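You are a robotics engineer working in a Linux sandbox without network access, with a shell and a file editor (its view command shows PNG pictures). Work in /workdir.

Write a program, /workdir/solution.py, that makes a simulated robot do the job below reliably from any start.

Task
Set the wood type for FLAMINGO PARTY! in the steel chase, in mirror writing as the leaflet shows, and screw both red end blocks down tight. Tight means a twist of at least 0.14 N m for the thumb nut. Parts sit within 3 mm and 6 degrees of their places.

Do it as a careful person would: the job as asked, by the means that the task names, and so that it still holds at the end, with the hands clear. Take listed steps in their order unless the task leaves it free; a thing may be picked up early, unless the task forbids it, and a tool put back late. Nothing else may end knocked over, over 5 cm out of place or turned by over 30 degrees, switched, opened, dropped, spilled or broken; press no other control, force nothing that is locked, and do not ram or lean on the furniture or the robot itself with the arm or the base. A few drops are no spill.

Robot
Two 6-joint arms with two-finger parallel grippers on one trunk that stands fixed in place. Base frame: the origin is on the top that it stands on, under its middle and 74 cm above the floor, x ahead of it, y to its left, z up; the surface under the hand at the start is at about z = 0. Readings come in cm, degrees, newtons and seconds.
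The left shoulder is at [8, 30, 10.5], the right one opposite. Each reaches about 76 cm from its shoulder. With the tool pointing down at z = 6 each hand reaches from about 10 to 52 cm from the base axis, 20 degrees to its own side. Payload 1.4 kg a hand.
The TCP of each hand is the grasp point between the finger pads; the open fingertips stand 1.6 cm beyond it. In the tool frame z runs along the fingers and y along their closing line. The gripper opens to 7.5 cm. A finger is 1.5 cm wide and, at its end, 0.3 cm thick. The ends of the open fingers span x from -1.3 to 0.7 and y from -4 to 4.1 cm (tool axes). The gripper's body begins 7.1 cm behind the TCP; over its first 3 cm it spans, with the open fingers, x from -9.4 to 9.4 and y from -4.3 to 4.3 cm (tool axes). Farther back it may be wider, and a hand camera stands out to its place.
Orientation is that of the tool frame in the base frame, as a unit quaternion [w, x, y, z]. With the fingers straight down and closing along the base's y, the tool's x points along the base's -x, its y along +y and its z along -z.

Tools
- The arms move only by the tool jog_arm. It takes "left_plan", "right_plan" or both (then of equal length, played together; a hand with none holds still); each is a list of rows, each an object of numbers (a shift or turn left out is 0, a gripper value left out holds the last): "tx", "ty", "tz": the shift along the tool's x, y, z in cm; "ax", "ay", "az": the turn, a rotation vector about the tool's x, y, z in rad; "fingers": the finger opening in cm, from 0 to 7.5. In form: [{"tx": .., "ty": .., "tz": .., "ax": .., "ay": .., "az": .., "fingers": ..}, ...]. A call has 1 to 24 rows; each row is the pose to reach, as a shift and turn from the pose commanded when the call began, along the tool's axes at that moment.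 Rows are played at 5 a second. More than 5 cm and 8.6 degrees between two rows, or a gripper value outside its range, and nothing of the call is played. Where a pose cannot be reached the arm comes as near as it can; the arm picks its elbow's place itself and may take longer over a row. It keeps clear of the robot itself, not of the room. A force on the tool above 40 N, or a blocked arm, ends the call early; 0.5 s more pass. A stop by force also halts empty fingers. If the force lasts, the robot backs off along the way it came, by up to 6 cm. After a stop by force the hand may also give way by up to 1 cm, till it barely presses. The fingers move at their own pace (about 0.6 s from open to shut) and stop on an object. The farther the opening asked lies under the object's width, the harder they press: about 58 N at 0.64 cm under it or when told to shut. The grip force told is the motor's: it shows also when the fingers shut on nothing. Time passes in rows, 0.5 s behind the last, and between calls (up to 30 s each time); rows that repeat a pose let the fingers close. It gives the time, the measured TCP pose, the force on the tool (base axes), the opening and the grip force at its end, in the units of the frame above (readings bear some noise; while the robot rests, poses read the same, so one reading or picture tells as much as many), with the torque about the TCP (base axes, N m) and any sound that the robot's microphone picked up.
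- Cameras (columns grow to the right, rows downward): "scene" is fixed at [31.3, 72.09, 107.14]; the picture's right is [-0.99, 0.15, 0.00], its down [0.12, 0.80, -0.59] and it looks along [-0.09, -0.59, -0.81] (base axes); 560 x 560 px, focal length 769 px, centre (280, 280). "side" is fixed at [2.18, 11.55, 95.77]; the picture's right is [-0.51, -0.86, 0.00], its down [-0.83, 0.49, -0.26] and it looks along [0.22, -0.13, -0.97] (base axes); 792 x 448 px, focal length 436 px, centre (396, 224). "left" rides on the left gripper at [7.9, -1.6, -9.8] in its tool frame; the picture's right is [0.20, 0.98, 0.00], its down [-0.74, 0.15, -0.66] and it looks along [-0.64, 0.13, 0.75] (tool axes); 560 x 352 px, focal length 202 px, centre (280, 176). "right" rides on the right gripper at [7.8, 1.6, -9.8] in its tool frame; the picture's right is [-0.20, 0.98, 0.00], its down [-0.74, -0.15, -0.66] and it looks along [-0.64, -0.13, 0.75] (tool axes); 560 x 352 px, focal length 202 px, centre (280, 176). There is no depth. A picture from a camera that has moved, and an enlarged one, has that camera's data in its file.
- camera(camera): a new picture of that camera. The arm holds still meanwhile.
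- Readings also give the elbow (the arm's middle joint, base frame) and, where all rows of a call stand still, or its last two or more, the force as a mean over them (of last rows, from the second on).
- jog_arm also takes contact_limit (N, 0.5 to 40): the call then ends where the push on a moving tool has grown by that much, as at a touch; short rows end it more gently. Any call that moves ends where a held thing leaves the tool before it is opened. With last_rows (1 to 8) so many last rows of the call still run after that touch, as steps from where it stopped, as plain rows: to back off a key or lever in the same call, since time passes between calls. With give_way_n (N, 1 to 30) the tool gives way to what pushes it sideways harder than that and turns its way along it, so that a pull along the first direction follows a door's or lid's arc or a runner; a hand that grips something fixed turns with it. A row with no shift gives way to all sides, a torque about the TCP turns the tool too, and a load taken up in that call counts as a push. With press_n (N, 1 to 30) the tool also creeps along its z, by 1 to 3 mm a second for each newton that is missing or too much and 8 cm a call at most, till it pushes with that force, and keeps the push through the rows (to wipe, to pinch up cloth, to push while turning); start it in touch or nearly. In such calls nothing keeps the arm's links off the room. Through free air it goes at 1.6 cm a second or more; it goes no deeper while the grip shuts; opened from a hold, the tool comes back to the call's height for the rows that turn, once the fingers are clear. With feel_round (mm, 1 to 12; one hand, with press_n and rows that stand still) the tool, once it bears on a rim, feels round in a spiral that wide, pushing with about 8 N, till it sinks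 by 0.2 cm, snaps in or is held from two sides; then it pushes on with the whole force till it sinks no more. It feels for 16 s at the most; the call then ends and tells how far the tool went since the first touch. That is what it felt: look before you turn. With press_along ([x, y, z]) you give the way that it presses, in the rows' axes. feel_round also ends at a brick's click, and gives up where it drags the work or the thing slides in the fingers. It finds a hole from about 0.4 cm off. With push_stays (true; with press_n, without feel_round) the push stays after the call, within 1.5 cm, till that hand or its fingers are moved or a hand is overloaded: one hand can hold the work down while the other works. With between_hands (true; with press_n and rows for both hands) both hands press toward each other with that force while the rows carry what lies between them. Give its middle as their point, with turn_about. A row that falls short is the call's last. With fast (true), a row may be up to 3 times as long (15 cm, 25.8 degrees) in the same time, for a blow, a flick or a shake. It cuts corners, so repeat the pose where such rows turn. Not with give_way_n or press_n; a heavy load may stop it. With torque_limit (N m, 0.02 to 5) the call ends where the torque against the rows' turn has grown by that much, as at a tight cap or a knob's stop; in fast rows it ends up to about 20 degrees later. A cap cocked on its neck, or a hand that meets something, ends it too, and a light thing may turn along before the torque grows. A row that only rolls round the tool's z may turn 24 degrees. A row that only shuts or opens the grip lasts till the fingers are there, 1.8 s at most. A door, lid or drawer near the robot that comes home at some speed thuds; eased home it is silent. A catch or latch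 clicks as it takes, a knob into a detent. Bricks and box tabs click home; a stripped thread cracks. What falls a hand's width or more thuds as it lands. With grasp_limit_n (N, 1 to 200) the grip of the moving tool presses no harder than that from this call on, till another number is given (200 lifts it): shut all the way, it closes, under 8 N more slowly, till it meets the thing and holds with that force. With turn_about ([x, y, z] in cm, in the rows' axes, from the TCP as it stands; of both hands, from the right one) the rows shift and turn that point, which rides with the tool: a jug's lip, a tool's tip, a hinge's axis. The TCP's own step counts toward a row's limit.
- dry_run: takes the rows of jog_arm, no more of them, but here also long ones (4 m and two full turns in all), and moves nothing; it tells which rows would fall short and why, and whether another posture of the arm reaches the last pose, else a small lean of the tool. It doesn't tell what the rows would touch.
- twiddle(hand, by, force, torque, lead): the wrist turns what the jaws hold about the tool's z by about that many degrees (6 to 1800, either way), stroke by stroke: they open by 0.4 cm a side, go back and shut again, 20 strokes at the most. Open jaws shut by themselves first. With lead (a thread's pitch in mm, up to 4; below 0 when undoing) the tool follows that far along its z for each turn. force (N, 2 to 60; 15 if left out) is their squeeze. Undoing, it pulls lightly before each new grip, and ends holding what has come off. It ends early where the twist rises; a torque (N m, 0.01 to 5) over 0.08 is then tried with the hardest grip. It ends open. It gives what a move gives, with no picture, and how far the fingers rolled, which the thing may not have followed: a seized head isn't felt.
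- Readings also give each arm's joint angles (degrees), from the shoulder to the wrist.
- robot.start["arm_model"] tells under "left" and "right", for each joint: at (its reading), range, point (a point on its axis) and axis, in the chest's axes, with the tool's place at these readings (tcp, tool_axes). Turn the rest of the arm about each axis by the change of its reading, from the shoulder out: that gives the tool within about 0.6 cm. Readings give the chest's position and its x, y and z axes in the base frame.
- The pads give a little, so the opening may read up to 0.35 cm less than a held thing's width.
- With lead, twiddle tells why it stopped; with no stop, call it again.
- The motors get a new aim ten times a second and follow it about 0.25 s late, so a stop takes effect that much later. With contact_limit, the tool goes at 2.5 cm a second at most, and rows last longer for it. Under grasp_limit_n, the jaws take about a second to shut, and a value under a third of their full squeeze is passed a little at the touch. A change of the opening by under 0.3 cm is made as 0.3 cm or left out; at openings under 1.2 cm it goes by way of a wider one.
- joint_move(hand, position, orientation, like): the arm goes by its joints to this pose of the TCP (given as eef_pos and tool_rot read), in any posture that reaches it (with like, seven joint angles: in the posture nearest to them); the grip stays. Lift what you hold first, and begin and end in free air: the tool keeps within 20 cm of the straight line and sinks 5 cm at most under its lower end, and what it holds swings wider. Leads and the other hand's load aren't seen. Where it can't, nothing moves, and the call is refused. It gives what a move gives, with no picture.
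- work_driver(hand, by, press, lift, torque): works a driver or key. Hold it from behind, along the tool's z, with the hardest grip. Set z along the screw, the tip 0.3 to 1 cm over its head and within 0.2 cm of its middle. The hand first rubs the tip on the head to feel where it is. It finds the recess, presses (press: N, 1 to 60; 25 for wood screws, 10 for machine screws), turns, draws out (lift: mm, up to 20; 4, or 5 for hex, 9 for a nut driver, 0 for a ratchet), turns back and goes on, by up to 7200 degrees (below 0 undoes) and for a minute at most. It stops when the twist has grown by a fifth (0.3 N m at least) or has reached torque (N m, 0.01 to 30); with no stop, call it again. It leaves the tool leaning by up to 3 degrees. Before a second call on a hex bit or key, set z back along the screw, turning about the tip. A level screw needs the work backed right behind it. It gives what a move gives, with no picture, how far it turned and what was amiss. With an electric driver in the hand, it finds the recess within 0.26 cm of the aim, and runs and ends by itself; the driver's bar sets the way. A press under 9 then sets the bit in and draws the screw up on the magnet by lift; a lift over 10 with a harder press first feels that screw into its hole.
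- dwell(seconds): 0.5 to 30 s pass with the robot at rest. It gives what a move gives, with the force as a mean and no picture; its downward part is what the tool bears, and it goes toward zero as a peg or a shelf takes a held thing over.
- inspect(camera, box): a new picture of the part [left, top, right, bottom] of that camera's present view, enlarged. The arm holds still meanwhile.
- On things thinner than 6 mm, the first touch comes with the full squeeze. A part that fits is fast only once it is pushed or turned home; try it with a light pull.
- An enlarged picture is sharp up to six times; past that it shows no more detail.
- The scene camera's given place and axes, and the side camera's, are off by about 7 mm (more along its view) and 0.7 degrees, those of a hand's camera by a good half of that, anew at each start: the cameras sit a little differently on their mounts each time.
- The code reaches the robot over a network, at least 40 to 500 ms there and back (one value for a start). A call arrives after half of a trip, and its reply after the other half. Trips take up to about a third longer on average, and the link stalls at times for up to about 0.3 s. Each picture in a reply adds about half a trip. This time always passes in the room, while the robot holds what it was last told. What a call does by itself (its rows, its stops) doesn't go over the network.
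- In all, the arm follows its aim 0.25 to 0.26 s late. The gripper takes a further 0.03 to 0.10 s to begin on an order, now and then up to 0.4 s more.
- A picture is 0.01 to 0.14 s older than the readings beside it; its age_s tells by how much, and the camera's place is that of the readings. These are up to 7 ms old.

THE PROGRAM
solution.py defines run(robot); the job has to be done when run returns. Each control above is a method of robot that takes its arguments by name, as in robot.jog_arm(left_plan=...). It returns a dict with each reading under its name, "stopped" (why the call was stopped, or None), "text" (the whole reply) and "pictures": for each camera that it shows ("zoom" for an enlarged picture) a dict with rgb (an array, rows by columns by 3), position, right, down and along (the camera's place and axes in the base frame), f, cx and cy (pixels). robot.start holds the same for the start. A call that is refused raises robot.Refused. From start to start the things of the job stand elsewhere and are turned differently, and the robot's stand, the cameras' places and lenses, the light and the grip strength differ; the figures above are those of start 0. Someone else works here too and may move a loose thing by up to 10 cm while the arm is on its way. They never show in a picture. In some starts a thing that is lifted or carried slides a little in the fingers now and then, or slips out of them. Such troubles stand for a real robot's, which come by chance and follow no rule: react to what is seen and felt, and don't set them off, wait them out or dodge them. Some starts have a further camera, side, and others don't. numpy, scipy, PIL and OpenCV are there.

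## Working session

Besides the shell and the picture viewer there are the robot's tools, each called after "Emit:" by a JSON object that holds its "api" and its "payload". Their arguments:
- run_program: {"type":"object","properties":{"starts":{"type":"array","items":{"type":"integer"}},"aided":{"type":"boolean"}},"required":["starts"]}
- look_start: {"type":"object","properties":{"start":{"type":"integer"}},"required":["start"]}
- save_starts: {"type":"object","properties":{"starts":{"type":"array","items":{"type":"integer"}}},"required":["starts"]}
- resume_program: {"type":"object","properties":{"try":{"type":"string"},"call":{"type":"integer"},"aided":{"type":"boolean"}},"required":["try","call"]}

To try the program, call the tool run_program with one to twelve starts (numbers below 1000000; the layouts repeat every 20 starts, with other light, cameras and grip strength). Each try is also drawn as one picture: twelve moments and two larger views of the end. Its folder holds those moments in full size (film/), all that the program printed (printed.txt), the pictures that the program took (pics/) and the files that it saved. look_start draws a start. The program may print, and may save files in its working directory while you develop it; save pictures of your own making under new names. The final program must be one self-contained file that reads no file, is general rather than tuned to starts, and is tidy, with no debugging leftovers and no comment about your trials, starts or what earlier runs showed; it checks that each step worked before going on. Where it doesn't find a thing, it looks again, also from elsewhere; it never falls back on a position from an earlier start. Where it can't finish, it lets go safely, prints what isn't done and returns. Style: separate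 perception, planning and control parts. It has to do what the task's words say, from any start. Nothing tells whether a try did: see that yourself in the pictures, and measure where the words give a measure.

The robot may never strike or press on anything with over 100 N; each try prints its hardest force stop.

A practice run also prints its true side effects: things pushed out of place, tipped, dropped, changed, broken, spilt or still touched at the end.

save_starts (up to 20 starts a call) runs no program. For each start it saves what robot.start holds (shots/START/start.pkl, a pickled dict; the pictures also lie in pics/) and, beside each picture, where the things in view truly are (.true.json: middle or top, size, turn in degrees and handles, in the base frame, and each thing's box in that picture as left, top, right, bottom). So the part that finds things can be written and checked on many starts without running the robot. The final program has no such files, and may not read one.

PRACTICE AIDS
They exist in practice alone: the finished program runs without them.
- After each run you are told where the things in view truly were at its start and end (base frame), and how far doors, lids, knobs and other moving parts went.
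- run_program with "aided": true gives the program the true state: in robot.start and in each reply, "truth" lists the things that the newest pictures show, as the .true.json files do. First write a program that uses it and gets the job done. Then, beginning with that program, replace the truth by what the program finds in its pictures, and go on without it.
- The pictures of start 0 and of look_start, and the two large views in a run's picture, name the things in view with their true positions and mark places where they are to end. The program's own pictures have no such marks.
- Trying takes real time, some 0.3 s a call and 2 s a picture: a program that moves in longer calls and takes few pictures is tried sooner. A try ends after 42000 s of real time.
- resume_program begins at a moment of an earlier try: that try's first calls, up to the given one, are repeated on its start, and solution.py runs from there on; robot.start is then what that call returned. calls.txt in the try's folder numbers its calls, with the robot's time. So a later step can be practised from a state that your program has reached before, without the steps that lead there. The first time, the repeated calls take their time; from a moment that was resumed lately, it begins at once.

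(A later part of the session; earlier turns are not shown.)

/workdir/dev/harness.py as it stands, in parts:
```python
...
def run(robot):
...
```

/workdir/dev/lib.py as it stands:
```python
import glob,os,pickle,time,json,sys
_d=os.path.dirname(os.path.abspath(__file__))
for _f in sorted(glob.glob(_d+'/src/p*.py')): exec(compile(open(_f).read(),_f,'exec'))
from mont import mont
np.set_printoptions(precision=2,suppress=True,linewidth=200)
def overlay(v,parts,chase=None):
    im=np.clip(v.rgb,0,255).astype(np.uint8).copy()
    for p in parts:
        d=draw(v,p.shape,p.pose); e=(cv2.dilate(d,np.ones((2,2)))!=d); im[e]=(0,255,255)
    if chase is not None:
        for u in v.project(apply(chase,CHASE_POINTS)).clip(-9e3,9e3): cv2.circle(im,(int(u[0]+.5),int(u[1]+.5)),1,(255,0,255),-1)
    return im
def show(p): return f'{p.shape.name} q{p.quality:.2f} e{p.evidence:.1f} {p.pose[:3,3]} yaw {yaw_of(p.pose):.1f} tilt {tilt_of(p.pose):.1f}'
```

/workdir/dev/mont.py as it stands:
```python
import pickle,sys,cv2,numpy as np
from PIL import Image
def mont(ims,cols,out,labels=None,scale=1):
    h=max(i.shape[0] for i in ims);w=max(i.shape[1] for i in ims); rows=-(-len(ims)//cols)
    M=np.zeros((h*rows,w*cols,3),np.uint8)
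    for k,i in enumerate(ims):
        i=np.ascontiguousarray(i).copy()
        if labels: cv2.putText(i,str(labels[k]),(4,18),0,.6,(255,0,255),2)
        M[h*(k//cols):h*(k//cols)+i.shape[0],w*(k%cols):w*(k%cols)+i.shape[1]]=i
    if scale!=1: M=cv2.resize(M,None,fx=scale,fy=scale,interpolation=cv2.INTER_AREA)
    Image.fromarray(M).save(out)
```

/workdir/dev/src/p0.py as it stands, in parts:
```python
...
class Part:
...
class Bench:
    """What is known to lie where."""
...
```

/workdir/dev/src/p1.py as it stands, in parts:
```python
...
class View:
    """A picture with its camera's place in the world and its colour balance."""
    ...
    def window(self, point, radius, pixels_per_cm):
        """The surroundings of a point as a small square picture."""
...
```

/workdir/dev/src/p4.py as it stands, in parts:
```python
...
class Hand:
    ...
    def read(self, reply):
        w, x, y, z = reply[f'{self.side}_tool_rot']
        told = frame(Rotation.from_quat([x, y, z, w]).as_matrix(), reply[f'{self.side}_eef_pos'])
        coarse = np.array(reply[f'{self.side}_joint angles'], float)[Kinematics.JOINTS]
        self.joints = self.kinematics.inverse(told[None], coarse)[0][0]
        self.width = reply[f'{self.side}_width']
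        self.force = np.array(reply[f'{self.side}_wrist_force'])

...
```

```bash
            y += TYPE[name].width
    steps += [(END_BLOCK, shift(x, STUD_Y, CHASE_FLOOR)) for x in ROW_X]
    return steps + [(NUT, shift(x, STUD_Y, CHASE_FLOOR + END_PLATE)) for x in ROW_X]


class Job:
    FIRST_SIGHTS = {'left': ((-8, 25), (3, 22), (2, 6)), 'right': ((-9, -27), (3, -22), (0, -5))}
    MORE_SIGHTS = [(x, y) for y in (0, -14, 14, -28, 28, -42) for x in (-6, 10, -20)]

    def __init__(self, robot):
        self.robot = robot
        self.bench = Bench()
        self.hands = {}
        self.active = None      # the hand that is out over the bench

    # ---- knowing the bench ----

    def get_bearings(self):
        pictures = self.robot.start['pictures']
        mat = find_mat(pictures.values())
        if mat is None:
            mat = find_mat(self.robot.camera(camera=name)['pictures'][name] for name in pictures)
        if mat is None:
            raise GiveUp("the cutting mat isn't to be seen")
        self.hands = {side: Hand(self.robot, side, inv(mat)) for side in SIDES}
        self.eyes = Eyes(self.robot, self.hands, inv(mat))
        self.planner = Planner(self.bench, {side: hand.model for side, hand in self.hands.items()})
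        for side in SIDES:
            self.eyes.take_in(side, pictures[side])
        for side, hand in self.hands.items():
            fingertips_seen = 0
            for sight in self.FIRST_SIGHTS[side]:
                if self.look_at(np.array(sight), [side]) and fingertips_seen < 2:
                    fingertips_seen += self.eyes.check_fingertips(hand)

    def use(self, side):
        """Gives that hand, with the other one out of its way."""
        for other in self.hands.values():
            if other.side != side and not other.parked:
                self.park(other)
        self.active = self.hands[side]
        return self.active

    def park(self, hand):
        hand.rise()
        hand.travel(self.planner.parking(hand.side))
        hand.parked = True

    def look_at(self, point, sides=SIDES):
        """Takes a hand's camera over a point and notes what it sees. False if none gets there."""
        options = [(rank + 3 * self.planner.awkwardness(side, pose), side, pose) for side in sides
                   for rank, pose in enumerate(self.planner.viewpoints(side, point)[:4])]
        for _, side, pose in sorted(options, key=lambda option: option[0]):
            hand = self.use(side)
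            if hand.can_reach(pose):
                hand.rise()
                hand.travel(pose, fingers=7.5)
                self.survey(side)
                return True
        return False

    def survey(self, camera, skip=None):
        """Looks through a camera and brings the list of loose parts up to date."""
        view, bench = self.eyes.look(camera), self.bench
        if camera in SIDES and view.located:
            self.track_chase(view)
            for part in bench.loose:
                if part is not skip and view.shows(part.centre, 1.5) and is_gone(view, part):
                    bench.forget(part)
        for colour, shapes in SHAPES_BY_COLOUR.items():
            for point in spots(view, colour, bench.parts())[:10]:
                if all(len(bench.of_kind(shape)) >= bench.wanted(shape) for shape in shapes):
                    break
                if view.shows(point, 1.5) and view.scale(point) > 4.5 and self.may_be_new(point):
                    part = recognise(self.eyes.closeup(point, shapes[0].radius + 0.6, 32), bench, colour, point)
                    if part.quality > GOOD_FIT and bench.wanted(part.shape):
                        bench.note(part)
        return view

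    def may_be_new(self, point):
        return all(np.linalg.norm(part.centre[:2] - point[:2]) > 1.2 for part in self.bench.parts())

    def track_chase(self, view):
        if self.bench.chase is None:
            self.bench.chase = find_chase(view)
        else:
            pose = fit_chase(view, self.bench.chase)
            if pose is not None:
                self.bench.chase = pose

    def search(self, found, near=None):
        """Looks around, from more and more places, till found() holds."""
        sights = [] if near is None else [near[:2]]
        distant = [camera for camera in self.robot.start['pictures'] if camera not in SIDES]
        for sight in sights + distant + [np.array(sight) for sight in self.MORE_SIGHTS]:
            if found():
                return True
            if isinstance(sight, str):
                self.use(None) if False else [self.park(h) for h in self.hands.values() if not h.parked]
                self.survey(sight)
            else:
                self.look_at(sight)
        return found()

    # ---- fetching ----

    def choose_grasp(self, shape, seat):
        busy = self.active and self.active.side
        options = [(grasp, part) for part in self.bench.of_kind(shape)
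                   for grasp in self.planner.grasps(part, seat, busy)]
        for grasp, part in sorted(options, key=lambda option: option[0].cost)[:25]:
            if self.use(grasp.side).can_reach(grasp.hover, grasp.tool):
                return grasp, part
        raise Interrupted(f'no hand can take the {shape.name}')

    def fetch(self, shape, seat):
        """Picks up a part of that kind. Gives the hand and the grasp."""
        if not self.search(lambda: self.bench.of_kind(shape), self.last_seen):
            raise GiveUp(f"the {shape.name} can't be found")
        grasp, part = self.choose_grasp(shape, seat)
        hand = self.use(grasp.side)
        hand.rise()
        hand.travel(grasp.hover, fingers=max(grasp.opening, 4.5))
        self.last_seen = part.centre
        self.survey(hand.side, skip=part)
        seen = identify(self.eyes.closeup(part.centre, shape.radius + 0.8, 60), self.bench, part)
        self.bench.forget(part)
        if seen.quality > GOOD_FIT and self.bench.wanted(seen.shape):
            self.bench.note(seen)
        if seen.quality <= GOOD_FIT or seen.shape is not shape:
            self.survey(hand.side)
            raise Interrupted(f"the {shape.name} isn't where it was")
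        near = [option for option in self.planner.grasps(seen, seat, hand.side) if option.side == hand.side
                and distance(option.tool, grasp.tool) < 2 and angle_between(option.tool, grasp.tool) < 25]
        if not near or near[0].cost > grasp.cost + 2:
            raise Interrupted(f'the {shape.name} needs another grasp')
        grasp = near[0]
        above = shift(z=shape.high[2] + 0.5 - grasp.hold[2, 3] + FINGER_REACH) @ grasp.tool
        hand.glide((above, 3), fingers=grasp.opening)
        hand.settle(above, 0.25, tries=2)
        hand.glide((grasp.tool, 3))
        hand.settle(grasp.tool, 0.12)
        hold = inv(hand.pose) @ seen.pose
        hand.grip(0)
        if not -0.45 < hand.width - grasp.span < 0.2:
            self.let_go(hand, grasp.opening)
            raise Interrupted(f"the fingers didn't shut on the {shape.name}")
        self.bench.forget(seen)
        self.held = shape
        hand.glide((shift(z=1) @ hand.pose, 2), (grasp.hover, 2))
        return hand, squared(hold, shape)

    def let_go(self, hand, opening):
        hand.grip(opening)
        self.held = None
        hand.rise()

    def in_hand(self, hand, shape, hold):
        """Looks where the hand is, and how the part lies in it now."""
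        view = self.eyes.look(hand.side)
        if view.located:
            self.track_chase(view)
        closeup = self.eyes.closeup(apply(hand.pose @ hold, shape.middle), shape.radius + 0.3, 80)
        part = fit_held(closeup, hand.pose, shape, hold)
        return inv(hand.pose) @ part.pose if part.quality > 0.5 else None

    def leave_on_mat(self, hand, shape, hold, seat):
        for pose in self.planner.stopovers(hand.side, shape, hold, seat, hand.pose[:3, 3]):
            if hand.can_reach(lifted(pose @ inv(hold), shape, hold), pose @ inv(hold)):
                break
        else:
            raise Interrupted(f'there is no place to put the {shape.name} down')
        hand.travel(lifted(pose @ inv(hold), shape, hold))
        seen = self.in_hand(hand, shape, hold)
        tool = pose @ inv(hold if seen is None else seen)
        hand.glide((shift(z=0.7) @ tool, 3), (shift(z=-0.2) @ tool, 3))
        hand.relax()
        self.let_go(hand, hand.width + 1.4)
        self.bench.note(Part(shape, pose))

    # ---- seating ----

    def slide_in(self, hand, shape, hold, goal):
        """Dips one edge of a block into its row, finds the wall with it, and packs the block."""
        across, along = self.bench.chase[:3, :2].T
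        entry = frame(position=along * ENTRY_GAP) @ goal
        edge = entry[:3, 3] - across * TYPE_LENGTH / 2
        tilted = turn(along, -ENTRY_TILT, edge) @ entry @ inv(hold)
        depth = CHASE_TOP - CHASE_FLOOR

        def moved(pose, x=0.0, y=0.0, z=0.0):
            return frame(position=across * x + along * y + Z * z) @ pose

        above = moved(tilted, 0.32, 0, depth + 0.5)
        hand.glide((moved(above, z=1.0), 3), (above, 2))
        hand.settle(above, 0.15)
        hand.glide((moved(tilted, 0.32, 0, depth - 0.6), 3), (moved(tilted, -0.4, 0, depth - 0.7), 3),
                   (moved(entry @ inv(hold), -0.1, 0, -0.2), 4))
        hand.glide((moved(goal @ inv(hold), 0, -0.45, -0.15), 5))

    def install_type(self, hand, shape, hold, seat, goal):
        self.slide_in(hand, shape, hold, goal)
        hand.relax()
        self.let_go(hand, TYPE_LENGTH + 0.9)
        self.track_chase(self.eyes.look(hand.side))
        goal = self.bench.chase @ inv(self.chase_before) @ goal
        part = fit_seated(self.eyes.closeup(apply(goal, shape.middle), 2.2, 70), shape, goal)
        self.report(shape, log6(inv(goal) @ part.pose), part.quality)
        self.bench.seated.append((shape, seat))

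    def report(self, *a):
        pass

    def seat_part(self, shape, seat):
        self.last_seen = None
        for _ in range(8):
            try:
                hand, hold = self.fetch(shape, seat)
                goal = self.nearest_goal(hand, shape, hold, seat)
                if goal is not None:
                    hand.travel(lifted(goal @ inv(hold), shape, hold))
                    hold = self.in_hand(hand, shape, hold)
                    if hold is None:
                        raise GiveUp('lost')
                    goal = self.nearest_goal(hand, shape, hold, seat)
                if goal is None:
                    self.leave_on_mat(hand, shape, hold, seat)
                    continue
                self.chase_before = self.bench.chase
                self.install_type(hand, shape, hold, seat, goal)
                return
            except Interrupted as reason:
                self.report('interrupted', reason)
                if self.held:
                    raise GiveUp('held')
        raise GiveUp(f"the {shape.name} didn't go into its place")

    def nearest_goal(self, hand, shape, hold, seat):
        goals = self.planner.goals(hand.side, shape, [hold], seat)[0]
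        return min(goals, key=lambda goal: self.planner.awkwardness(hand.side, goal @ inv(hold)), default=None)

    def run(self, count=20):
        self.held = None
        self.get_bearings()
        if not self.search(lambda: self.bench.chase is not None, np.array([-5, 0])):
            raise GiveUp("the chase can't be found")
        for shape, seat in seats_in_order()[:count]:
            self.seat_part(shape, seat)


def squared(hold, shape):
    """A hold as it is once the pads have shut: the part centred and square between them."""
    if shape is NUT:
        aside = np.cross(Y, hold[:3, 2])
        level = frame(np.c_[unit(aside), Y, np.cross(unit(aside), Y)])
    else:
        closing = hold[:3, np.argmax(np.abs(hold[1, :3]))]
        level = exp6(np.r_[0, 0, 0, np.cross(closing * np.sign(closing[1]), Y)]) @ frame(hold[:3, :3])
    grip = apply(inv(hold), Z * 1.2)
    pose = frame(position=Z * 1.2) @ level @ shift(*-grip)
    return shift(y=-apply(pose, shape.middle)[1]) @ pose


def run(robot):
    Job(robot).run()
E
cd ..; cat > harness.py <<'E'


# ---------------------------------------------------------------- development harness
import pickle as _pk, time as _tm, traceback as _tb, types as _ty
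np.set_printoptions(precision=2,suppress=True,linewidth=250)
_out=None; _R=None
def _fmt(v):
    if isinstance(v,Part): return f'<{v.shape.name} q{v.quality:.2f} {_fmt(v.pose)}>'
    if isinstance(v,Shape): return v.name
    if isinstance(v,Grasp): return f'G({v.side} c{v.cost:.1f} d{v.direct:d} o{v.opening:.1f} {_fmt(v.tool)})'
    if isinstance(v,Hand): return v.side
    if isinstance(v,View): return f'V{int(v.located)}'
    if isinstance(v,np.ndarray) and v.shape==(4,4):
        P=v if v[2,2]>0 else v@FINGERS_DOWN
        return '[%.2f %.2f %.2f y%.1f t%.1f]'%(*v[:3,3],yaw_of(P),tilt_of(P))
    if isinstance(v,(tuple,list)): return '('+' '.join(_fmt(x) for x in v[:6])+')'
    if isinstance(v,float): return f'{v:.2f}'
    if callable(v) or isinstance(v,(Bench,Job,Eyes,Planner)): return ''
    return str(v)
def LOG(*a):
    if _out: print(f'#{_R.n} t{_R.t:.0f}',*[_fmt(x) for x in a],file=_out,flush=True)
class _Logged:
    def __init__(s,robot):
        s._r=robot; s.start=robot.start; s.Refused=robot.Refused; s.n=0; s.t=0; s.truth=None
        s.f=open('calls.pkl','wb'); _pk.dump(dict(robot.start),s.f)
    def __getattr__(s,name):
        def f(**kw):
            try: r=getattr(s._r,name)(**kw)
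            except s.Refused as e:
                _pk.dump((name,kw,str(e)),s.f); s.f.flush(); LOG('REFUSED',name,str(e)[:200]); raise
            s.n+=1; s.t=r.get('t',s.t); s.truth=r.get('truth',s.truth); d=dict(r)
            d['pictures']={k:{**p,'rgb':cv2.imencode('.png',np.ascontiguousarray(p['rgb']),[cv2.IMWRITE_PNG_COMPRESSION,1])[1]} for k,p in r.get('pictures',{}).items()}
            _pk.dump((name,kw,d),s.f); s.f.flush()
            if r.get('stopped') or any('reach' in k or 'short' in k for k in r) or name=='twiddle' or 'feel_round' in kw or 'sound' in r['text']: LOG('  !',name,r.get('stopped'),{k:v for k,v in r.items() if not k.startswith(('left_','right_','chest','text','pictures','truth','stopped')) and k!='t'})
            return r
        return f
def _trace(owner,name,args=True,post=None):
    fn=owner[name] if isinstance(owner,dict) else getattr(owner,name,None)
    if fn is None: return
    def w(*a,**k):
        try: r=fn(*a,**k)
        except (Interrupted,GiveUp) as e:
            if not getattr(e,'told',0): e.told=1; LOG(name,'RAISED',repr(e))
            raise
        if post: post(r,*a,**k)
        else: LOG(name,*(a if args else ()),'->',r)
        return r
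    if isinstance(owner,dict): owner[name]=w
    else: setattr(owner,name,w)
def _moved(r,h,*legs,**k):
    g=legs[-1][0]; LOG('   glide',h,g,'err',h.pose[:3,3]-g[:3,3],np.degrees(log6(h.pose@inv(g))[3:]).round(1),'F',h.force,'w',h.width)
def _install():
    G=globals()
    for n in ('recognise','identify','fit_held','fit_seated'): _trace(G,n,False)
    _trace(G,'find_chase',False); _trace(G,'fit_chase',False); _trace(G,'find_fingertip',False)
    _trace(Hand,'glide',post=_moved); _trace(Hand,'travel',post=lambda r,h,g,**k:_moved(r,h,(g,1)))
    _trace(Hand,'grip',post=lambda r,h,o:LOG('   grip',h,o,'w',h.width,h.pose))
    _trace(Eyes,'take_in',post=lambda r,e,c,p:LOG('  look',c,r,*([e.hands[c].pose] if c in e.hands else [])))
    _trace(Eyes,'check_fingertips',post=lambda r,e,h:LOG('fingertips',r,h.model.state[20:23],np.degrees(h.model.state[23:])))
    for n in ('choose_grasp','fetch','in_hand','leave_on_mat','seat_part','look_at','search','report')+TRACE: _trace(Job,n)
TRACE=()
_run0=run
def main(robot): return _run0(robot)
def run(robot):
    global _out,_R
    _out=open('trace.txt','w'); _R=_Logged(robot); _install(); t=_tm.process_time()
    try: main(_R)
    except Exception: s=_tb.format_exc(); LOG(s); print(s[-400:])
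    print('calls',_R.n,'t',_R.t,'cpu',round(_tm.process_time()-t))
E
cat > build.sh <<'E'
#!/bin/bash
# build.sh [experiment.py] | build.sh final
cd /workdir/dev
if [ "$1" = final ]; then cat src/p*.py > ../solution.py; else cat src/p*.py harness.py $1 > ../solution.py; fi
python -m py_compile ../solution.py && wc -l ../solution.py
E
chmod +x build.sh
cat > fake.py <<'E'
# a kinematic stand-in to catch plain coding errors: replays start pictures, moves perfectly
from lib import *
class Fake:
    class Refused(Exception): pass
    def __init__(s,n):
        s.start=pickle.load(open(f'../shots/{n}/start.pkl','rb'))
st=Fake(0).start; mat=find_mat(st['pictures'].values()); R=Fake(0)
hands={sd:Hand(R,sd,inv(mat)) for sd in SIDES}; B=Bench(chase=flat(-5,.19)); P=Planner(B,{k:h.model for k,h in hands.items()})
for sd in SIDES:
    print(sd,P.feasible(sd,[P.parking(sd)]),P.parking(sd)[:3,3],[len(P.viewpoints(sd,np.array(p))) for p in Job.FIRST_SIGHTS[sd]],P.viewpoints(sd,np.array(Job.FIRST_SIGHTS[sd][0]))[0][:3,3])
S=seats_in_order()
for i,pose in ((0,flat(-9.5,-22)),(4,flat(7,16,0,168)),(2,flat(4.5,22,0,180)),(16,flat(6,11)),(18,flat(14,-10))):
    t=time.time(); p=Part(S[i][0],pose); G=P.grasps(p,S[i][1]); g=G[0]
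    print(S[i][0].name,len(G),g.side,g.cost,g.direct,inv(g.hold)[:3,3],tilt_of(g.tool@FINGERS_DOWN),time.time()-t)
    if not g.direct: t=time.time(); q=next(P.stopovers(g.side,p.shape,g.hold,S[i][1],p.centre)); print(q[:3,3],yaw_of(q),time.time()-t)
    print(np.abs(squared(g.hold,p.shape)-g.hold).max())
E
python fake.py
```

```text
left [ True] [-3.65 39.   11.1 ] [33, 32, 30] [-7.91 24.98 11.6 ]
right [ True] [ -2.35 -39.    11.1 ] [33, 32, 30] [ -8.91 -26.97  11.6 ]
F 16 right 1.4840514783681595 True [0.   0.01 2.8 ] 0.0 0.0940396785736084
2.220446049250313e-16
I 14 left 1.8389086103148549 True [-0.   0.9  2.8] 19.999999999999975 0.08574795722961426
4.440892098500626e-16
A 15 left 1.7530387786846773 True [-0.    0.55  2.8 ] 20.00000000000001 0.0856468677520752
8.881784197001252e-16
end block 9 left 1.6061676720431748 True [-0.   -1.9   2.65] 20.00000000000001 0.06744265556335449
5.433687803134376e-16
thumb nut 30 right 1.7555515678475018 True [0.   0.   1.95] 8.537736462515939e-07 0.3281590938568115
0.34202014332566866
```

```bash
cd /workdir/dev; cat > e1.py <<'E'
def main(robot): Job(robot).run(5)
E
./build.sh e1.py
```

```text
1767 ../solution.py
```

Emit:
{"api": "run_program", "payload": {"starts": [0,5]}}

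```text
start 0: the program ran to its end; ended at 105 s after 90 calls; force stops 0; side effects: ty is still touched; picture: runs/006_start0/film.png
truly, at the start (base frame, cm): type chase middle [26.2, 0.7, 1.7], turned -90.0 degrees; letter block middle [21.7, -21.6, 1.8], turned -90.0 degrees; letter block middle [28.7, -16.0, 1.8], turned -90.0 degrees; letter block middle [35.7, 22.6, 1.8], turned -90.0 degrees; letter block middle [28.7, -21.6, 1.8], turned -90.0 degrees; letter block middle [38.1, 16.8, 1.8], turned 78.0 degrees; letter block middle [28.7, -27.2, 1.8], turned -90.0 degrees; letter block middle [36.6, -21.5, 1.8], turned 28.0 degrees; letter block middle [28.7, 22.6, 1.8], turned -90.0 degrees; flamingo block middle [28.7, 28.2, 1.8], turned -90.0 degrees; letter block middle [21.7, 17.0, 1.8], turned -90.0 degrees; letter block middle [22.6, -33.2, 1.6], turned 127.0 degrees; letter block middle [28.7, 17.0, 1.8], turned -90.0 degrees; letter block middle [21.7, -16.0, 1.8], turned -90.0 degrees; letter block middle [21.7, 28.2, 1.8], turned -90.0 degrees; exclamation block middle [35.7, -16.0, 1.8], turned -90.0 degrees
truly, at the end (base frame, cm): type chase middle [26.2, 0.7, 1.7], turned -90.0 degrees; letter block middle [28.6, -6.9, 5.1], turned -92.0 degrees; letter block middle [28.7, -16.0, 1.8], turned -90.0 degrees; letter block middle [35.7, 22.6, 1.8], turned -90.0 degrees; letter block middle [28.7, -21.6, 1.8], turned -90.0 degrees; letter block middle [38.1, 16.8, 1.8], turned 78.0 degrees; letter block middle [28.7, -27.2, 1.8], turned -90.0 degrees; letter block middle [36.6, -21.5, 1.8], turned 28.0 degrees; letter block middle [28.7, 22.6, 1.8], turned -90.0 degrees; flamingo block middle [28.7, 28.2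, 1.8], turned -90.0 degrees; letter block middle [21.7, 17.0, 1.8], turned -90.0 degrees; letter block middle [22.6, -33.2, 1.6], turned 127.0 degrees; letter block middle [28.7, 17.0, 1.8], turned -90.0 degrees; letter block middle [21.7, -16.0, 1.8], turned -90.0 degrees; letter block middle [21.7, 28.2, 1.8], turned -90.0 degrees; exclamation block middle [35.7, -16.0, 1.8], turned -90.0 degrees
  File "solution.py", line 1767, in main
    def main(robot): Job(robot).run(5)
                     ~~~~~~~~~~~~~~^^^
  File "solution.py", line 1680, in run
    self.seat_part(shape, seat)
    ~~~~~~~~~~~~~~^^^^^^^^^^^^^
  File "solution.py", line 1738, in w
    try: r=fn(*a,**k)
           ~~^^^^^^^^
  File "solution.py", line 1667, in seat_part
    raise GiveUp('held')
<run_path>.GiveUp: held

calls 90 t 102.2 cpu 46

start 5: the program ran to its end; ended at 336 s after 251 calls; force stops 0; side effects: none; picture: runs/006_start5/film.png
truly, at the start (base frame, cm): type chase middle [31.2, -4.3, 1.7], turned -90.0 degrees; letter block middle [26.7, -26.6, 1.8], turned -90.0 degrees; letter block middle [33.7, -21.0, 1.8], turned -90.0 degrees; letter block middle [40.7, 17.6, 1.8], turned -90.0 degrees; letter block middle [33.7, -26.6, 1.8], turned -90.0 degrees; letter block middle [40.7, 12.0, 1.8], turned -90.0 degrees; letter block middle [33.7, -32.2, 1.8], turned -90.0 degrees; letter block middle [40.7, -26.6, 1.8], turned -90.0 degrees; letter block middle [33.7, 17.6, 1.8], turned -90.0 degrees; flamingo block middle [33.7, 23.2, 1.8], turned -90.0 degrees; letter block middle [26.7, 12.0, 1.8], turned -90.0 degrees; letter block middle [17.9, -32.9, 1.2], turned -7.0 degrees; letter block middle [33.7, 12.0, 1.8], turned -90.0 degrees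; letter block middle [26.7, -21.0, 1.8], turned -90.0 degrees; letter block middle [26.7, 23.2, 1.8], turned -90.0 degrees; exclamation block middle [40.7, -21.0, 1.8], turned -90.0 degrees
truly, at the end (base frame, cm): type chase middle [31.2, -4.3, 1.7], turned -90.0 degrees; letter block middle [33.9, -12.9, 2.2], turned -90.0 degrees; letter block middle [33.9, -11.3, 2.2], turned -90.0 degrees; letter block middle [33.9, -9.5, 2.2], turned -90.0 degrees; letter block middle [33.9, -7.4, 2.2], turned -90.0 degrees; letter block middle [40.7, 12.0, 1.8], turned -90.0 degrees; letter block middle [33.7, -32.2, 1.8], turned -90.0 degrees; letter block middle [40.7, -26.6, 1.8], turned -90.0 degrees; letter block middle [33.7, 17.6, 1.8], turned -90.0 degrees; flamingo block middle [33.7, 23.2, 1.8], turned -90.0 degrees; letter block middle [26.7, 12.0, 1.8], turned -90.0 degrees; letter block middle [17.9, -32.9, 1.2], turned -7.0 degrees; letter block middle [33.7, 12.0, 1.8], turned -90.0 degrees; letter block middle [26.7, -21.0, 1.8], turned -90.0 degrees; letter block middle [26.7, 23.2, 1.8], turned -90.0 degrees; exclamation block middle [40.7, -21.0, 1.8], turned -90.0 degrees
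1738, in w
    try: r=fn(*a,**k)
           ~~^^^^^^^^
  File "solution.py", line 1650, in seat_part
    hand, hold = self.fetch(shape, seat)
                 ~~~~~~~~~~^^^^^^^^^^^^^
  File "solution.py", line 1738, in w
    try: r=fn(*a,**k)
           ~~^^^^^^^^
  File "solution.py", line 1551, in fetch
    raise GiveUp(f"the {shape.name} can't be found")
<run_path>.GiveUp: the I can't be found

calls 251 t 335.5 cpu 75
```

```bash
cd /workdir; wc -l dev/src/*.py; cut -c1-170 runs/006_start0/trace.txt | head -120
```

```text
  330 dev/src/p0.py
  525 dev/src/p1.py
  157 dev/src/p2.py
  214 dev/src/p3.py
  195 dev/src/p4.py
  276 dev/src/p5.py
 1697 total
#0 t0   look left V1 [8.63 28.98 10.68 y-1.5 t2.0]
#0 t0   look right V1 [8.37 -29.85 11.31 y0.6 t2.9]
#1 t2    glide right [-2.30 -39.00 11.10 y-19.6 t0.0] err [-0.07 -0.   -0.01] [-0.2  0.2  0.3] F [ 1.  -0.2  0.1] w 7.51
#2 t2   ! dry_run None {'every row is in reach': ''}
#3 t5    glide left [-7.91 24.98 11.60 y-15.4 t0.0] err [0.08 0.1  0.13] [-0.2 -0.2  0.3] F [0.8 0.  0.9] w 7.51
#4 t5   look left V1 [-7.71 24.98 11.63 y-15.0 t0.2]
#4 t5 fit_chase -> [-5.00 0.24 0.00 y0.0 t0.0]
#4 t5 find_chase -> [-5.00 0.24 0.00 y0.0 t0.0]
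#5 t5 recognise -> <A q0.92 [4.55 22.07 0.00 y-0.4 t0.2]>
#6 t5 recognise -> <flamingo q0.93 [-2.47 27.69 0.00 y0.1 t0.1]>
#6 t5 recognise -> <O q0.91 [-2.47 22.08 0.00 y-0.4 t0.1]>
#7 t5 recognise -> <Y q0.95 [-9.49 27.69 0.00 y0.1 t0.1]>
#8 t5 recognise -> <P q0.92 [-9.49 16.46 -0.00 y0.1 t0.1]>
#8 t5 recognise -> <balloon q0.98 [-9.49 22.08 -0.00 y-0.5 t0.0]>
#8 t5 recognise -> <! q0.97 [6.95 16.26 0.00 y167.6 t0.0]>
#9 t5 recognise -> <M q0.21 [-2.42 16.46 -0.00 y-6.3 t0.0]>
#10 t5 recognise -> <F q-0.54 [15.82 -10.07 0.08 y129.8 t4.7]>
#11 t5 recognise -> <end block q0.69 [6.40 -0.22 0.00 y-149.8 t0.0]>
#11 t5 recognise -> <thumb nut q0.74 [13.56 -10.10 -0.00 y4.6 t0.1]>
#11 t5 look_at  [-8 25] (left) -> True
#11 t5 find_fingertip -> [329.  146.5]
#11 t5 find_fingertip -> [407.  213.5]
#11 t5 fingertips True [0.05 0.02 0.54] [ 0.01 -0.17  0.02]
#12 t5   ! dry_run None {'every row is in reach': ''}
#13 t17    glide left [3.09 21.98 11.60 y-15.3 t0.0] err [-0.01 -0.05 -0.06] [-0.  -0.3  0.2] F [-0.8 -0.1 -0.1] w 7.51
#14 t17   look left V1 [3.18 22.02 11.52 y-15.0 t0.2]
#14 t17 fit_chase -> [-5.00 0.24 0.00 y0.0 t0.0]
#15 t17 recognise -> <R q0.96 [-2.51 16.46 0.00 y0.2 t0.1]>
#16 t17 recognise -> <M q-0.19 [11.71 9.83 0.00 y-131.3 t0.0]>
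#17 t17 recognise -> <end block q0.96 [6.01 10.96 -0.02 y0.3 t0.2]>
#18 t17 recognise -> <end block q0.95 [6.01 2.95 -0.02 y0.3 t0.3]>
#18 t17 recognise -> <thumb nut q0.27 [10.41 9.98 -0.00 y1.4 t0.0]>
#18 t17 look_at  [ 3 22] (left) -> True
#19 t17 find_fingertip -> [283.  178.5]
#20 t17 find_fingertip -> [280.  176.5]
#20 t17 fingertips True [ 0.07 -0.04  0.53] [-0.23 -0.24  0.02]
#21 t17   ! dry_run None {'every row is in reach': ''}
#22 t22    glide left [2.07 5.94 11.60 y-41.2 t0.0] err [0.11 0.08 0.07] [0.1 0.  0.1] F [-0.5  0.7 -0.6] w 7.51
#23 t22   look left V1 [2.27 6.06 11.51 y-41.0 t0.7]
#23 t22 fit_chase -> [-5.00 0.10 0.00 y-0.1 t0.0]
#24 t22 recognise -> <L q0.91 [-2.51 -16.62 0.01 y-0.3 t0.2]>
#25 t22 recognise -> <T q0.91 [-9.53 -16.65 0.00 y0.5 t0.1]>
#26 t22 recognise -> <R q0.89 [-2.51 -27.96 0.01 y179.6 t0.2]>
#26 t22 recognise -> <A q0.94 [-2.51 -22.21 0.01 y179.6 t0.2]>
#27 t22 recognise -> <F q0.49 [4.10 -17.27 -0.00 y103.8 t0.0]>
#27 t22 recognise -> <I q0.41 [4.84 -22.40 0.00 y104.9 t0.1]>
#28 t22 recognise -> <thumb nut q0.79 [10.37 9.97 -0.00 y3.5 t0.0]>
#28 t22 look_at  [2 6] (left) -> True
#29 t32    glide left [-2.64 39.00 11.10 y23.9 t0.0] err [-0.07  0.1  -0.15] [ 0.1 -0.2  0.1] F [1.1 0.2 0.3] w 7.51
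#30 t32   ! dry_run None {'every row is in reach': ''}
#31 t34    glide right [-8.91 -26.98 11.60 y13.9 t0.0] err [-0.2   0.06  0.19] [ 0.3  0.1 -0.7] F [-0.8 -0.1  1.2] w 7.51
#32 t34   look right V1 [-9.00 -26.65 11.66 y13.0 t0.5]
#32 t34 fit_chase -> [-5.02 0.17 0.00 y0.1 t0.0]
#33 t34 recognise -> <G q0.87 [5.44 -22.00 -0.00 y117.3 t0.0]>
#34 t34 recognise -> <A q0.92 [-8.53 -33.30 -0.11 y-144.9 t20.5]>
#35 t34 recognise -> <F q0.92 [-9.49 -22.09 -0.00 y0.6 t0.1]>
#35 t34 recognise -> <M q-0.05 [5.07 -15.85 0.00 y-75.0 t0.0]>
#35 t34 look_at  [ -9 -27] (right) -> True
#36 t34 find_fingertip -> None
#37 t34 find_fingertip -> [276.  188.5]
#37 t34 fingertips False [-0.08 -0.14 -0.01] [0.12 0.04 0.01]
#38 t34   ! dry_run None {'every row is in reach': ''}
#39 t42    glide right [3.09 -21.97 11.60 y16.8 t0.0] err [ 0.06 -0.18 -0.14] [-0.1 -0.3 -0.4] F [-0.5  0.9 -0.5] w 7.51
#40 t42   look right V1 [3.26 -22.21 11.21 y16.5 t0.5]
#40 t42 fit_chase -> [-5.01 0.19 0.00 y-0.0 t0.0]
#41 t42 recognise -> <! q0.94 [4.52 -16.47 -0.01 y0.8 t0.1]>
#41 t42 look_at  [  3 -22] (right) -> True
#42 t42 find_fingertip -> [263.  175.5]
#42 t42 find_fingertip -> [297.5 229.5]
#42 t42 fingertips True [-0.04 -0.26  0.16] [-0.35  0.17 -0.29]
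#43 t42   ! dry_run None {'every row is in reach': ''}
#44 t45    glide right [0.06 -4.93 11.60 y46.2 t0.0] err [ 0.09 -0.06 -0.05] [-0.  -0.  -0.5] F [0.4 0.3 1.1] w 7.51
#45 t45   look right V1 [0.11 -5.07 11.24 y45.8 t0.8]
#45 t45 fit_chase -> [-4.99 0.21 0.00 y-0.1 t0.0]
#46 t45 recognise -> <F q0.92 [-2.49 16.43 0.00 y1.1 t0.1]>
#47 t45 recognise -> <! q-0.82 [-2.84 7.98 1.28 y-101.9 t2.8]>
#47 t45 look_at  [ 0 -5] (right) -> True
#48 t45 find_fingertip -> [282.5 176.5]
#49 t45 find_fingertip -> [282.  176.5]
#49 t45 fingertips True [-0.03 -0.3   0.15] [-0.54  0.12 -0.28]
#49 t45 search   [-5  0] -> True
#49 t45 search   None -> True
#50 t51    glide right [-1.80 -39.00 11.10 y-21.4 t0.0] err [-0.08  0.04  0.01] [-0.6  0.1  0.2] F [1.5 0.3 0.4] w 7.51
#51 t51   ! dry_run None {'every row is in reach': ''}
#51 t51 choose_grasp  F [2.70 -8.62 0.50 y0.0 t0.0] -> (G(left c1.3 d1 o4.0 [-2.50 17.14 2.81 y-88.8 t19.9]) <F q0.92 [-2.49 16.43 0.00 y1.1 t0.1]>)
#52 t56    glide left [-2.50 17.14 6.31 y-88.8 t19.9] err [ 0.17 -0.03  0.1 ] [-0.  -0.3  0. ] F [ 0.6 -0.7  0.5] w 4.49
#53 t56   look left V1 [-2.23 17.20 6.44 y-88.9 t20.1]
#53 t56 fit_chase -> [-4.99 0.32 0.00 y0.0 t0.0]
#54 t56 recognise -> <! q0.93 [6.94 16.25 -0.00 y-13.1 t0.1]>
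#55 t56 recognise -> <A q0.93 [4.53 22.06 -0.00 y-0.2 t0.3]>
#56 t56 recognise -> <F q-0.52 [-1.98 7.25 0.50 y88.5 t0.0]>
#56 t56 recognise -> <F q-0.36 [-7.46 7.19 0.50 y77.8 t0.0]>
#57 t56 identify -> <R q0.84 [-2.51 16.47 0.02 y0.3 t0.1]>
#58 t56   look left V1 [-2.22 17.20 6.44 y-88.9 t20.1]
#58 t56 fit_chase -> [-4.99 0.32 0.00 y0.0 t0.0]
#59 t56 recognise -> <! q0.42 [4.58 -16.92 -0.00 y48.7 t0.0]>
#60 t56 recognise -> <! q-0.68 [-1.89 7.30 0.50 y93.9 t0.0]>
#60 t56 recognise -> <F q-0.35 [-7.70 6.15 0.50 y77.9 t0.0]>
#60 t56 fetch RAISED Interrupted("the F isn't where it was")
#60 t56 report  interrupted the F isn't where it was -> None
#61 t56   ! dry_run None {'every row is in reach': ''}
#62 t67    glide left [-2.41 16.38 11.60 y-30.4 t0.0] err [ 0.03 -0.1  -0.09] [ 0.1  0.3 -0.3] F [-1.   0.8 -0.4] w 7.51
#63 t67   look left V1 [-2.45 16.06 11.43 y-30.6 t0.6]
#63 t67 fit_chase -> [-5.02 0.22 0.00 y-0.0 t0.0]
#64 t67 recognise -> <N q0.95 [-2.50 -22.32 0.00 y-1.4 t0.1]>
#64 t67 recognise -> <! q0.76 [4.52 -16.61 -0.00 y0.3 t0.0]>
#65 t67 recognise -> <R q-0.34 [-0.79 8.08 1.21 y142.2 t2.7]>
#65 t67 look_at  [-2.49 16.43] -> True
#66 t73    glide left [-2.57 39.00 11.10 y23.7 t0.0] err [ 0.02  0.12 -0.14] [0.3 0.  0.1] F [-0.6 -0.7 -0.4] w 7.51
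#67 t73   look scene V1
#68 t73 recognise -> <N q0.84 [-2.51 -27.74 0.00 y0.0 t0.2]>
#69 t73 recognise -> <F q0.92 [-9.51 -22.13 0.00 y0.0 t0.1]>
#70 t73 recognise -> <! q0.94 [6.91 16.26 -0.00 y168.0 t0.2]>
#70 t73 search   [-2.49 16.43  1.15] -> True
#71 t73   ! dry_run None {'every row is in reach': ''}
#71 t73 choose_grasp  F [2.70 -8.62 0.50 y0.0 t0.0] -> (G(left c1.3 d1 o4.0 [-9.51 -21.43 2.80 y-90.0 t20.0]) <F q0.92 [-9.51 -22.13 0.00 y0.0 t0.1]>)
#72 t82    glide left [-9.51 -21.43 6.31 y-90.0 t20.0] err [ 0.07  0.18 -1.01] [1.3 0.5 0. ] F [ 1.1 -2.2  1. ] w 4.49
#73 t82   look left V0 [-9.42 -21.23 5.40 y-90.0 t18.8]
#74 t82 recognise -> <A q0.88 [-2.23 -22.75 0.01 y-179.5 t0.0]>
#75 t82 recognise -> <! q0.94 [4.94 -16.99 0.01 y0.4 t0.1]>
```

```bash
cd /workdir; ls runs/006_start0; sed -n '120,200p' runs/006_start0/trace.txt | grep -v recognise | cut -c1-170 | tail -22; echo; grep -v 'recognise\|dry_run\|fingertip\|look_at' runs/006_start5/trace.txt | awk '/choose_grasp/{c++} c>=1' | cut -c1-165 | head -62
```

```text
calls.pkl
calls.txt
film
film.png
pics
printed.txt
solution.py
trace.txt
    raise Interrupted(f'there is no place to put the {shape.name} down')
<run_path>.Interrupted: there is no place to put the F down

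During handling of the above exception, another exception occurred:

Traceback (most recent call last):
  File "solution.py", line 1764, in run
    try: main(_R)
         ~~~~^^^^
  File "solution.py", line 1767, in main
    def main(robot): Job(robot).run(5)
                     ~~~~~~~~~~~~~~^^^
  File "solution.py", line 1680, in run
    self.seat_part(shape, seat)
    ~~~~~~~~~~~~~~^^^^^^^^^^^^^
  File "solution.py", line 1738, in w
    try: r=fn(*a,**k)
           ~~^^^^^^^^
  File "solution.py", line 1667, in seat_part
    raise GiveUp('held')
<run_path>.GiveUp: held


#50 t61 choose_grasp  F [2.70 -8.62 0.50 y0.0 t0.0] -> (G(left c1.5 d1 o4.0 [-2.51 17.15 2.81 y-89.3 t20.0]) <F q0.90 [-2.50 16.44 0.00 y0.7 t0.1]>)
#51 t66    glide left [-2.51 17.15 6.31 y-89.3 t20.0] err [-0.13  0.15 -0.27] [ 0.2  0.5 -0. ] F [-1.1  1.5 -0.4] w 4.50
#52 t66   look left V1 [-2.55 17.43 6.10 y-89.0 t19.6]
#52 t66 fit_chase -> [-5.00 0.25 0.00 y-0.0 t0.0]
#55 t66 identify -> <R q0.83 [-2.50 16.46 0.01 y0.2 t0.1]>
#56 t66   look left V1 [-2.55 17.44 6.10 y-89.0 t19.6]
#56 t66 fit_chase -> [-5.00 0.25 0.00 y-0.1 t0.0]
#58 t66 fetch RAISED Interrupted("the F isn't where it was")
#58 t66 report  interrupted the F isn't where it was -> None
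#60 t75    glide left [-2.55 17.44 6.60 y-89.0 t19.6] err [-0.1   0.05 -0.13] [0.2 0.4 0. ] F [ 0.9  0.1 -1.5] w 4.50
#61 t78    glide left [-2.42 16.39 11.60 y-33.2 t0.0] err [-0.06  0.   -0.04] [-0.1 -0.1  0. ] F [-0.7  0.3 -0.1] w 7.49
#62 t78   look left V1 [-2.56 16.14 11.46 y-33.0 t0.4]
#62 t78 fit_chase -> [-5.00 0.19 0.00 y-0.0 t0.0]
#65 t84    glide left [-6.57 39.00 11.10 y10.8 t0.0] err [ 0.04  0.09 -0.02] [ 0.3  0.1 -0.4] F [0.5 0.1 0.7] w 7.49
#66 t84   look scene V1
#70 t84 search   [-2.5  16.44  1.15] -> True
#71 t84 choose_grasp  F [2.70 -8.62 0.50 y0.0 t0.0] -> (G(right c1.7 d1 o4.0 [-9.49 -22.12 2.80 y89.9 t0.0]) <F q0.90 [-9.49 -22.13 -0.00 y-0.1 t0.0]>)
#72 t96    glide right [-9.49 -22.12 6.30 y89.9 t0.0] err [-0.1   0.11  0.02] [0.4 0.  0.2] F [ 0.7 -0.4  0.7] w 4.50
#73 t96   look right V1 [-9.50 -22.06 6.33 y89.9 t0.9]
#73 t96 fit_chase -> [-5.02 0.18 0.00 y0.0 t0.0]
#75 t96 identify -> <F q0.91 [-9.50 -22.06 0.01 y-0.1 t0.4]>
#76 t99    glide right [-9.49 -22.04 4.40 y89.9 t0.4] err [-0.08 -0.   -0.12] [ 0.2  0.1 -0.1] F [0.8 0.1 0.4] w 4.00
#77 t101    glide right [-9.49 -22.04 2.81 y89.9 t0.4] err [-0.12  0.04 -0.08] [ 0.1  0.2 -0.1] F [-0.3  0.2  0.4] w 4.00
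#78 t102    glide right [-9.49 -22.04 2.81 y89.9 t0.4] err [ 0.13 -0.03 -0.02] [-0.2  0.2  0.1] F [-1.  -0.5  0.8] w 4.00
#79 t103    glide right [-9.49 -22.04 2.81 y89.9 t0.4] err [ 0.02  0.04 -0.04] [ 0.1 -0.   0.1] F [ 0.6 -0.2  0.3] w 4.00
#80 t104    grip right 0 w 2.50 [-9.49 -21.98 2.77 y90.0 t0.4]
#81 t106    glide right [-9.49 -22.04 6.31 y89.9 t0.4] err [ 0.   -0.1  -0.04] [ 0.1  0.1 -0.1] F [ 0.6  0.9 -0.8] w 2.50
#81 t106 fetch  F [2.70 -8.62 0.50 y0.0 t0.0] -> (right [0.06 0.00 2.76 y90.0 t0.1])
#82 t108    glide right [-2.32 -8.39 6.26 y90.0 t0.1] err [-0.11 -0.04 -0.19] [-0.1  0.2 -0.2] F [-1.1 -0.6 -0.7] w 2.50
#83 t108   look right V1 [-2.43 -8.41 5.97 y89.9 t0.4]
#83 t108 fit_chase -> [-5.00 0.20 0.00 y0.1 t0.0]
#84 t108 fit_held -> <F q0.88 [-2.37 -8.42 3.11 y0.7 t1.9]>
#84 t108 in_hand  right F [0.06 0.00 2.76 y90.0 t0.1] -> [0.01 -0.08 2.86 y89.2 t1.6]
#85 t111    glide right [-2.51 -7.92 4.76 y89.4 t9.1] err [0.04 0.05 0.07] [-0.3 -0.1  0.2] F [-0.4  0.3  1. ] w 2.50
#86 t114    glide right [-2.52 -7.92 3.16 y89.3 t1.6] err [ 0.13 -0.04 -0.  ] [-0.1 -0.3  0. ] F [-0.7 -1.  -0.1] w 2.50
#87 t115    glide right [-2.42 -8.92 3.21 y89.3 t1.6] err [0.07 0.41 0.01] [ 0.3 -0.3  0.3] F [0.7 1.4 1.1] w 2.50
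#89 t118    grip right 3.50 w 3.48 [-2.36 -8.46 3.21 y89.6 t1.9]
#90 t119    glide right [-2.36 -8.46 6.21 y89.6 t1.9] err [-0.1  -0.06 -0.14] [-0.2  0.2  0. ] F [-0.4  0.3 -0.2] w 3.48
#91 t119   look right V1 [-2.53 -8.47 6.04 y89.9 t1.6]
#91 t119 fit_chase -> [-4.98 0.16 0.00 y-0.0 t0.0]
#92 t119 fit_seated -> <F q0.89 [-2.36 -8.48 0.40 y-0.1 t3.1]>
#92 t119 report  F [-0.08 -0.02 -0.1  -0.05  0.02 -0.  ] 0.8919169 -> None
#92 t119 seat_part  F [2.70 -8.62 0.50 y0.0 t0.0] -> None
#92 t119 search   None -> True
#93 t119 choose_grasp  L [2.70 -7.03 0.50 y0.0 t0.0] -> (G(right c1.3 d1 o4.0 [-2.47 -16.46 2.79 y90.7 t0.2]) <L q0.91 [-2.47 -16.45 -0.01 y0.7 t0.2]>)
#94 t122    glide right [-2.53 -8.47 6.54 y89.9 t1.6] err [-0.07 -0.06 -0.2 ] [-0.1 -0.  -0.1] F [-0.5 -0.3 -0.5] w 3.48
#95 t123    glide right [-2.47 -16.46 6.30 y90.7 t0.2] err [ 0.05 -0.02 -0.02] [-0.  -0.  -0.1] F [0.2 0.9 0.1] w 4.50
#96 t123   look right V1 [-2.42 -16.37 6.33 y90.6 t0.2]
#96 t123 fit_chase -> [-5.02 0.17 0.00 y0.1 t0.0]
#99 t123 identify -> <L q0.91 [-2.50 -16.48 0.01 y-0.3 t0.2]>
#100 t128    glide right [-2.50 -16.47 4.40 y89.7 t0.2] err [-0.03 -0.1  -0.07] [-0.3 -0.   0. ] F [-0.6 -0.5  0.9] w 3.98
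#101 t130    glide right [-2.50 -16.47 2.81 y89.7 t0.2] err [-0.02 -0.04 -0.07] [-0.1  0.1  0. ] F [-0.1  0.5  0.3] w 3.98
#102 t131    grip right 0 w 2.50 [-2.56 -16.51 2.70 y89.4 t0.4]
#103 t133    glide right [-2.50 -16.47 6.30 y89.7 t0.2] err [-0.06 -0.01 -0.14] [-0.1  0.3  0.2] F [ 0.   0.4 -0.8] w 2.50
#103 t133 fetch  L [2.70 -7.03 0.50 y0.0 t0.0] -> (right [-0.05 -0.00 2.73 y90.0 t0.1])
#104 t135    glide right [-2.31 -6.90 6.23 y90.1 t0.1] err [-0.13  0.   -0.02] [-0.   0.2 -0.1] F [-1.1 -0.7  0. ] w 2.50
#105 t135   look right V1 [-2.34 -7.06 6.17 y89.7 t0.2]
#105 t135 fit_chase -> [-5.00 0.18 -0.00 y0.0 t0.0]
#106 t135 fit_held -> <L q0.88 [-2.27 -6.95 3.38 y0.1 t1.1]>
#106 t135 in_hand  right L [-0.05 -0.00 2.73 y90.0 t0.1] -> [-0.12 -0.08 2.79 y89.6 t0.9]
#107 t137    glide right [-2.49 -6.45 4.70 y89.7 t8.6] err [-0.02  0.01 -0.18] [-0.2 -0.   0. ] F [0.  0.3 0.4] w 2.50
#108 t139    glide right [-2.49 -6.45 4.70 y89.7 t8.6] err [-0.06 -0.07  0.01] [-0.2  0.2  0. ] F [ 0.3  0.4 -0.9] w 2.50
```

```bash
cd /workdir/dev; python - <<'E'
s=open('harness.py').read()
s=s.replace('''def _install():
    G=globals()
''','''def _cases():
    f=open('cases.pkl','wb'); G=globals(); of=View.of.__func__
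    def tagged(cls,*a):
        v=of(cls,*a); v.n=_R.n; return v
    View.of=classmethod(tagged)
    def pack(x):
        if isinstance(x,Shape): return ('shape',x.name)
        if isinstance(x,Part): return ('part',x.shape.name,x.pose,x.quality)
        if isinstance(x,Bench): return ('bench',x.chase,[pack(p) for p in x.loose],[(s.name,p) for s,p in x.seated])
        return x
    def hook(n):
        fn=G[n]
        def w(v,*a,**k):
            A=[pack(x) for x in a]; r=fn(v,*a,**k); _pk.dump((n,v.n,v.pose,v.gain,A,pack(r)),f); f.flush(); return r
        G[n]=w
    for n in ('recognise','identify','fit_held','fit_seated','find_fingertip','fit_chase'): hook(n)
def _install():
    G=globals(); _cases()
''')
open('harness.py','w').write(s)
E
cat >> lib.py <<'E'
SH={s.name:s for v in SHAPES_BY_COLOUR.values() for s in v}
def stream(path):
    out=[]
    with open(path,'rb') as f:
        while True:
            try: out.append(pickle.load(f))
            except EOFError: return out
def rundir(r): return r if '/' in r else f'/workdir/runs/{r}'
class Run:
    def __init__(s,r):
        L=stream(rundir(r)+'/calls.pkl'); s.start=L[0]; s.calls=[None]+[c for c in L[1:] if not isinstance(c[2],str)]; s.name=r
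        try: s.cases=stream(rundir(r)+'/cases.pkl')
        except FileNotFoundError: s.cases=[]
    def pic(s,n):
        p=dict(list(s.calls[n][2]['pictures'].values())[0]); p['rgb']=cv2.imdecode(p['rgb'],1); return p
    def unpack(s,x):
        if isinstance(x,tuple) and x and isinstance(x[0],str):
            if x[0]=='shape': return SH[x[1]]
            if x[0]=='part': return Part(SH[x[1]],x[2],x[3])
            if x[0]=='bench': return Bench(x[1],[s.unpack(p) for p in x[2]],[(SH[n],p) for n,p in x[3]])
        return x
    def get(s,*names):
        for name,n,pose,gain,A,r in s.cases:
            if name in names and n: yield name,n,View.of(s.pic(n),pose,gain),[s.unpack(a) for a in A],s.unpack(r)
E
cat > replay.py <<'E'
import sys,os,pickle,runpy,cv2,numpy as np,shutil
run=sys.argv[1]; src=sys.argv[2] if len(sys.argv)>2 else '/workdir/solution.py'
L=[]
with open(f'/workdir/runs/{run}/calls.pkl','rb') as f:
    while True:
        try: L.append(pickle.load(f))
        except EOFError: break
class R:
    class Refused(Exception): pass
    start=L.pop(0)
    def __getattr__(s,n):
        def f(**k):
            name,kw,r=L.pop(0); assert name==n,(name,n)
            if isinstance(r,str): raise R.Refused(r)
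            r['pictures']={k:{**p,'rgb':cv2.imdecode(p['rgb'],1)} for k,p in r['pictures'].items()}
            return r
        return f
os.makedirs('/tmp/rep',exist_ok=True); os.chdir('/tmp/rep')
runpy.run_path(src)['run'](R())
if len(sys.argv)<3: shutil.copy('cases.pkl',f'/workdir/runs/{run}/cases.pkl')
E
./build.sh e1.py; (python replay.py 006_start0; python replay.py 006_start5) | grep calls
cat > t18.py <<'E'
from lib import *
R=Run('006_start5'); ims=[];lab=[]
for name,n,v,A,r in R.get('fit_held','fit_seated'):
    ims.append(overlay(v,[r])); lab.append(f'{n} {r.shape.name}')
ims=ims[:6]; lab=lab[:6]
ims.append(R.pic(83)['rgb']); lab.append(83)
R=Run('006_start0')
for name,n,v,A,r in R.get('recognise'):
    if (n in(8,54,70) and r.shape.name=='!') or n in (26,46) and r.shape.name in 'AF': ims.append(overlay(v.window(r.centre,2.2,80),[r])); lab.append(f'{n} {r.shape.name}')
mont(ims,3,'../pics/m1.png',lab,.9)
E
python t18.py
```

```text
1783 ../solution.py
calls 90 t 102.2 cpu 38
calls 251 t 335.5 cpu 65
```

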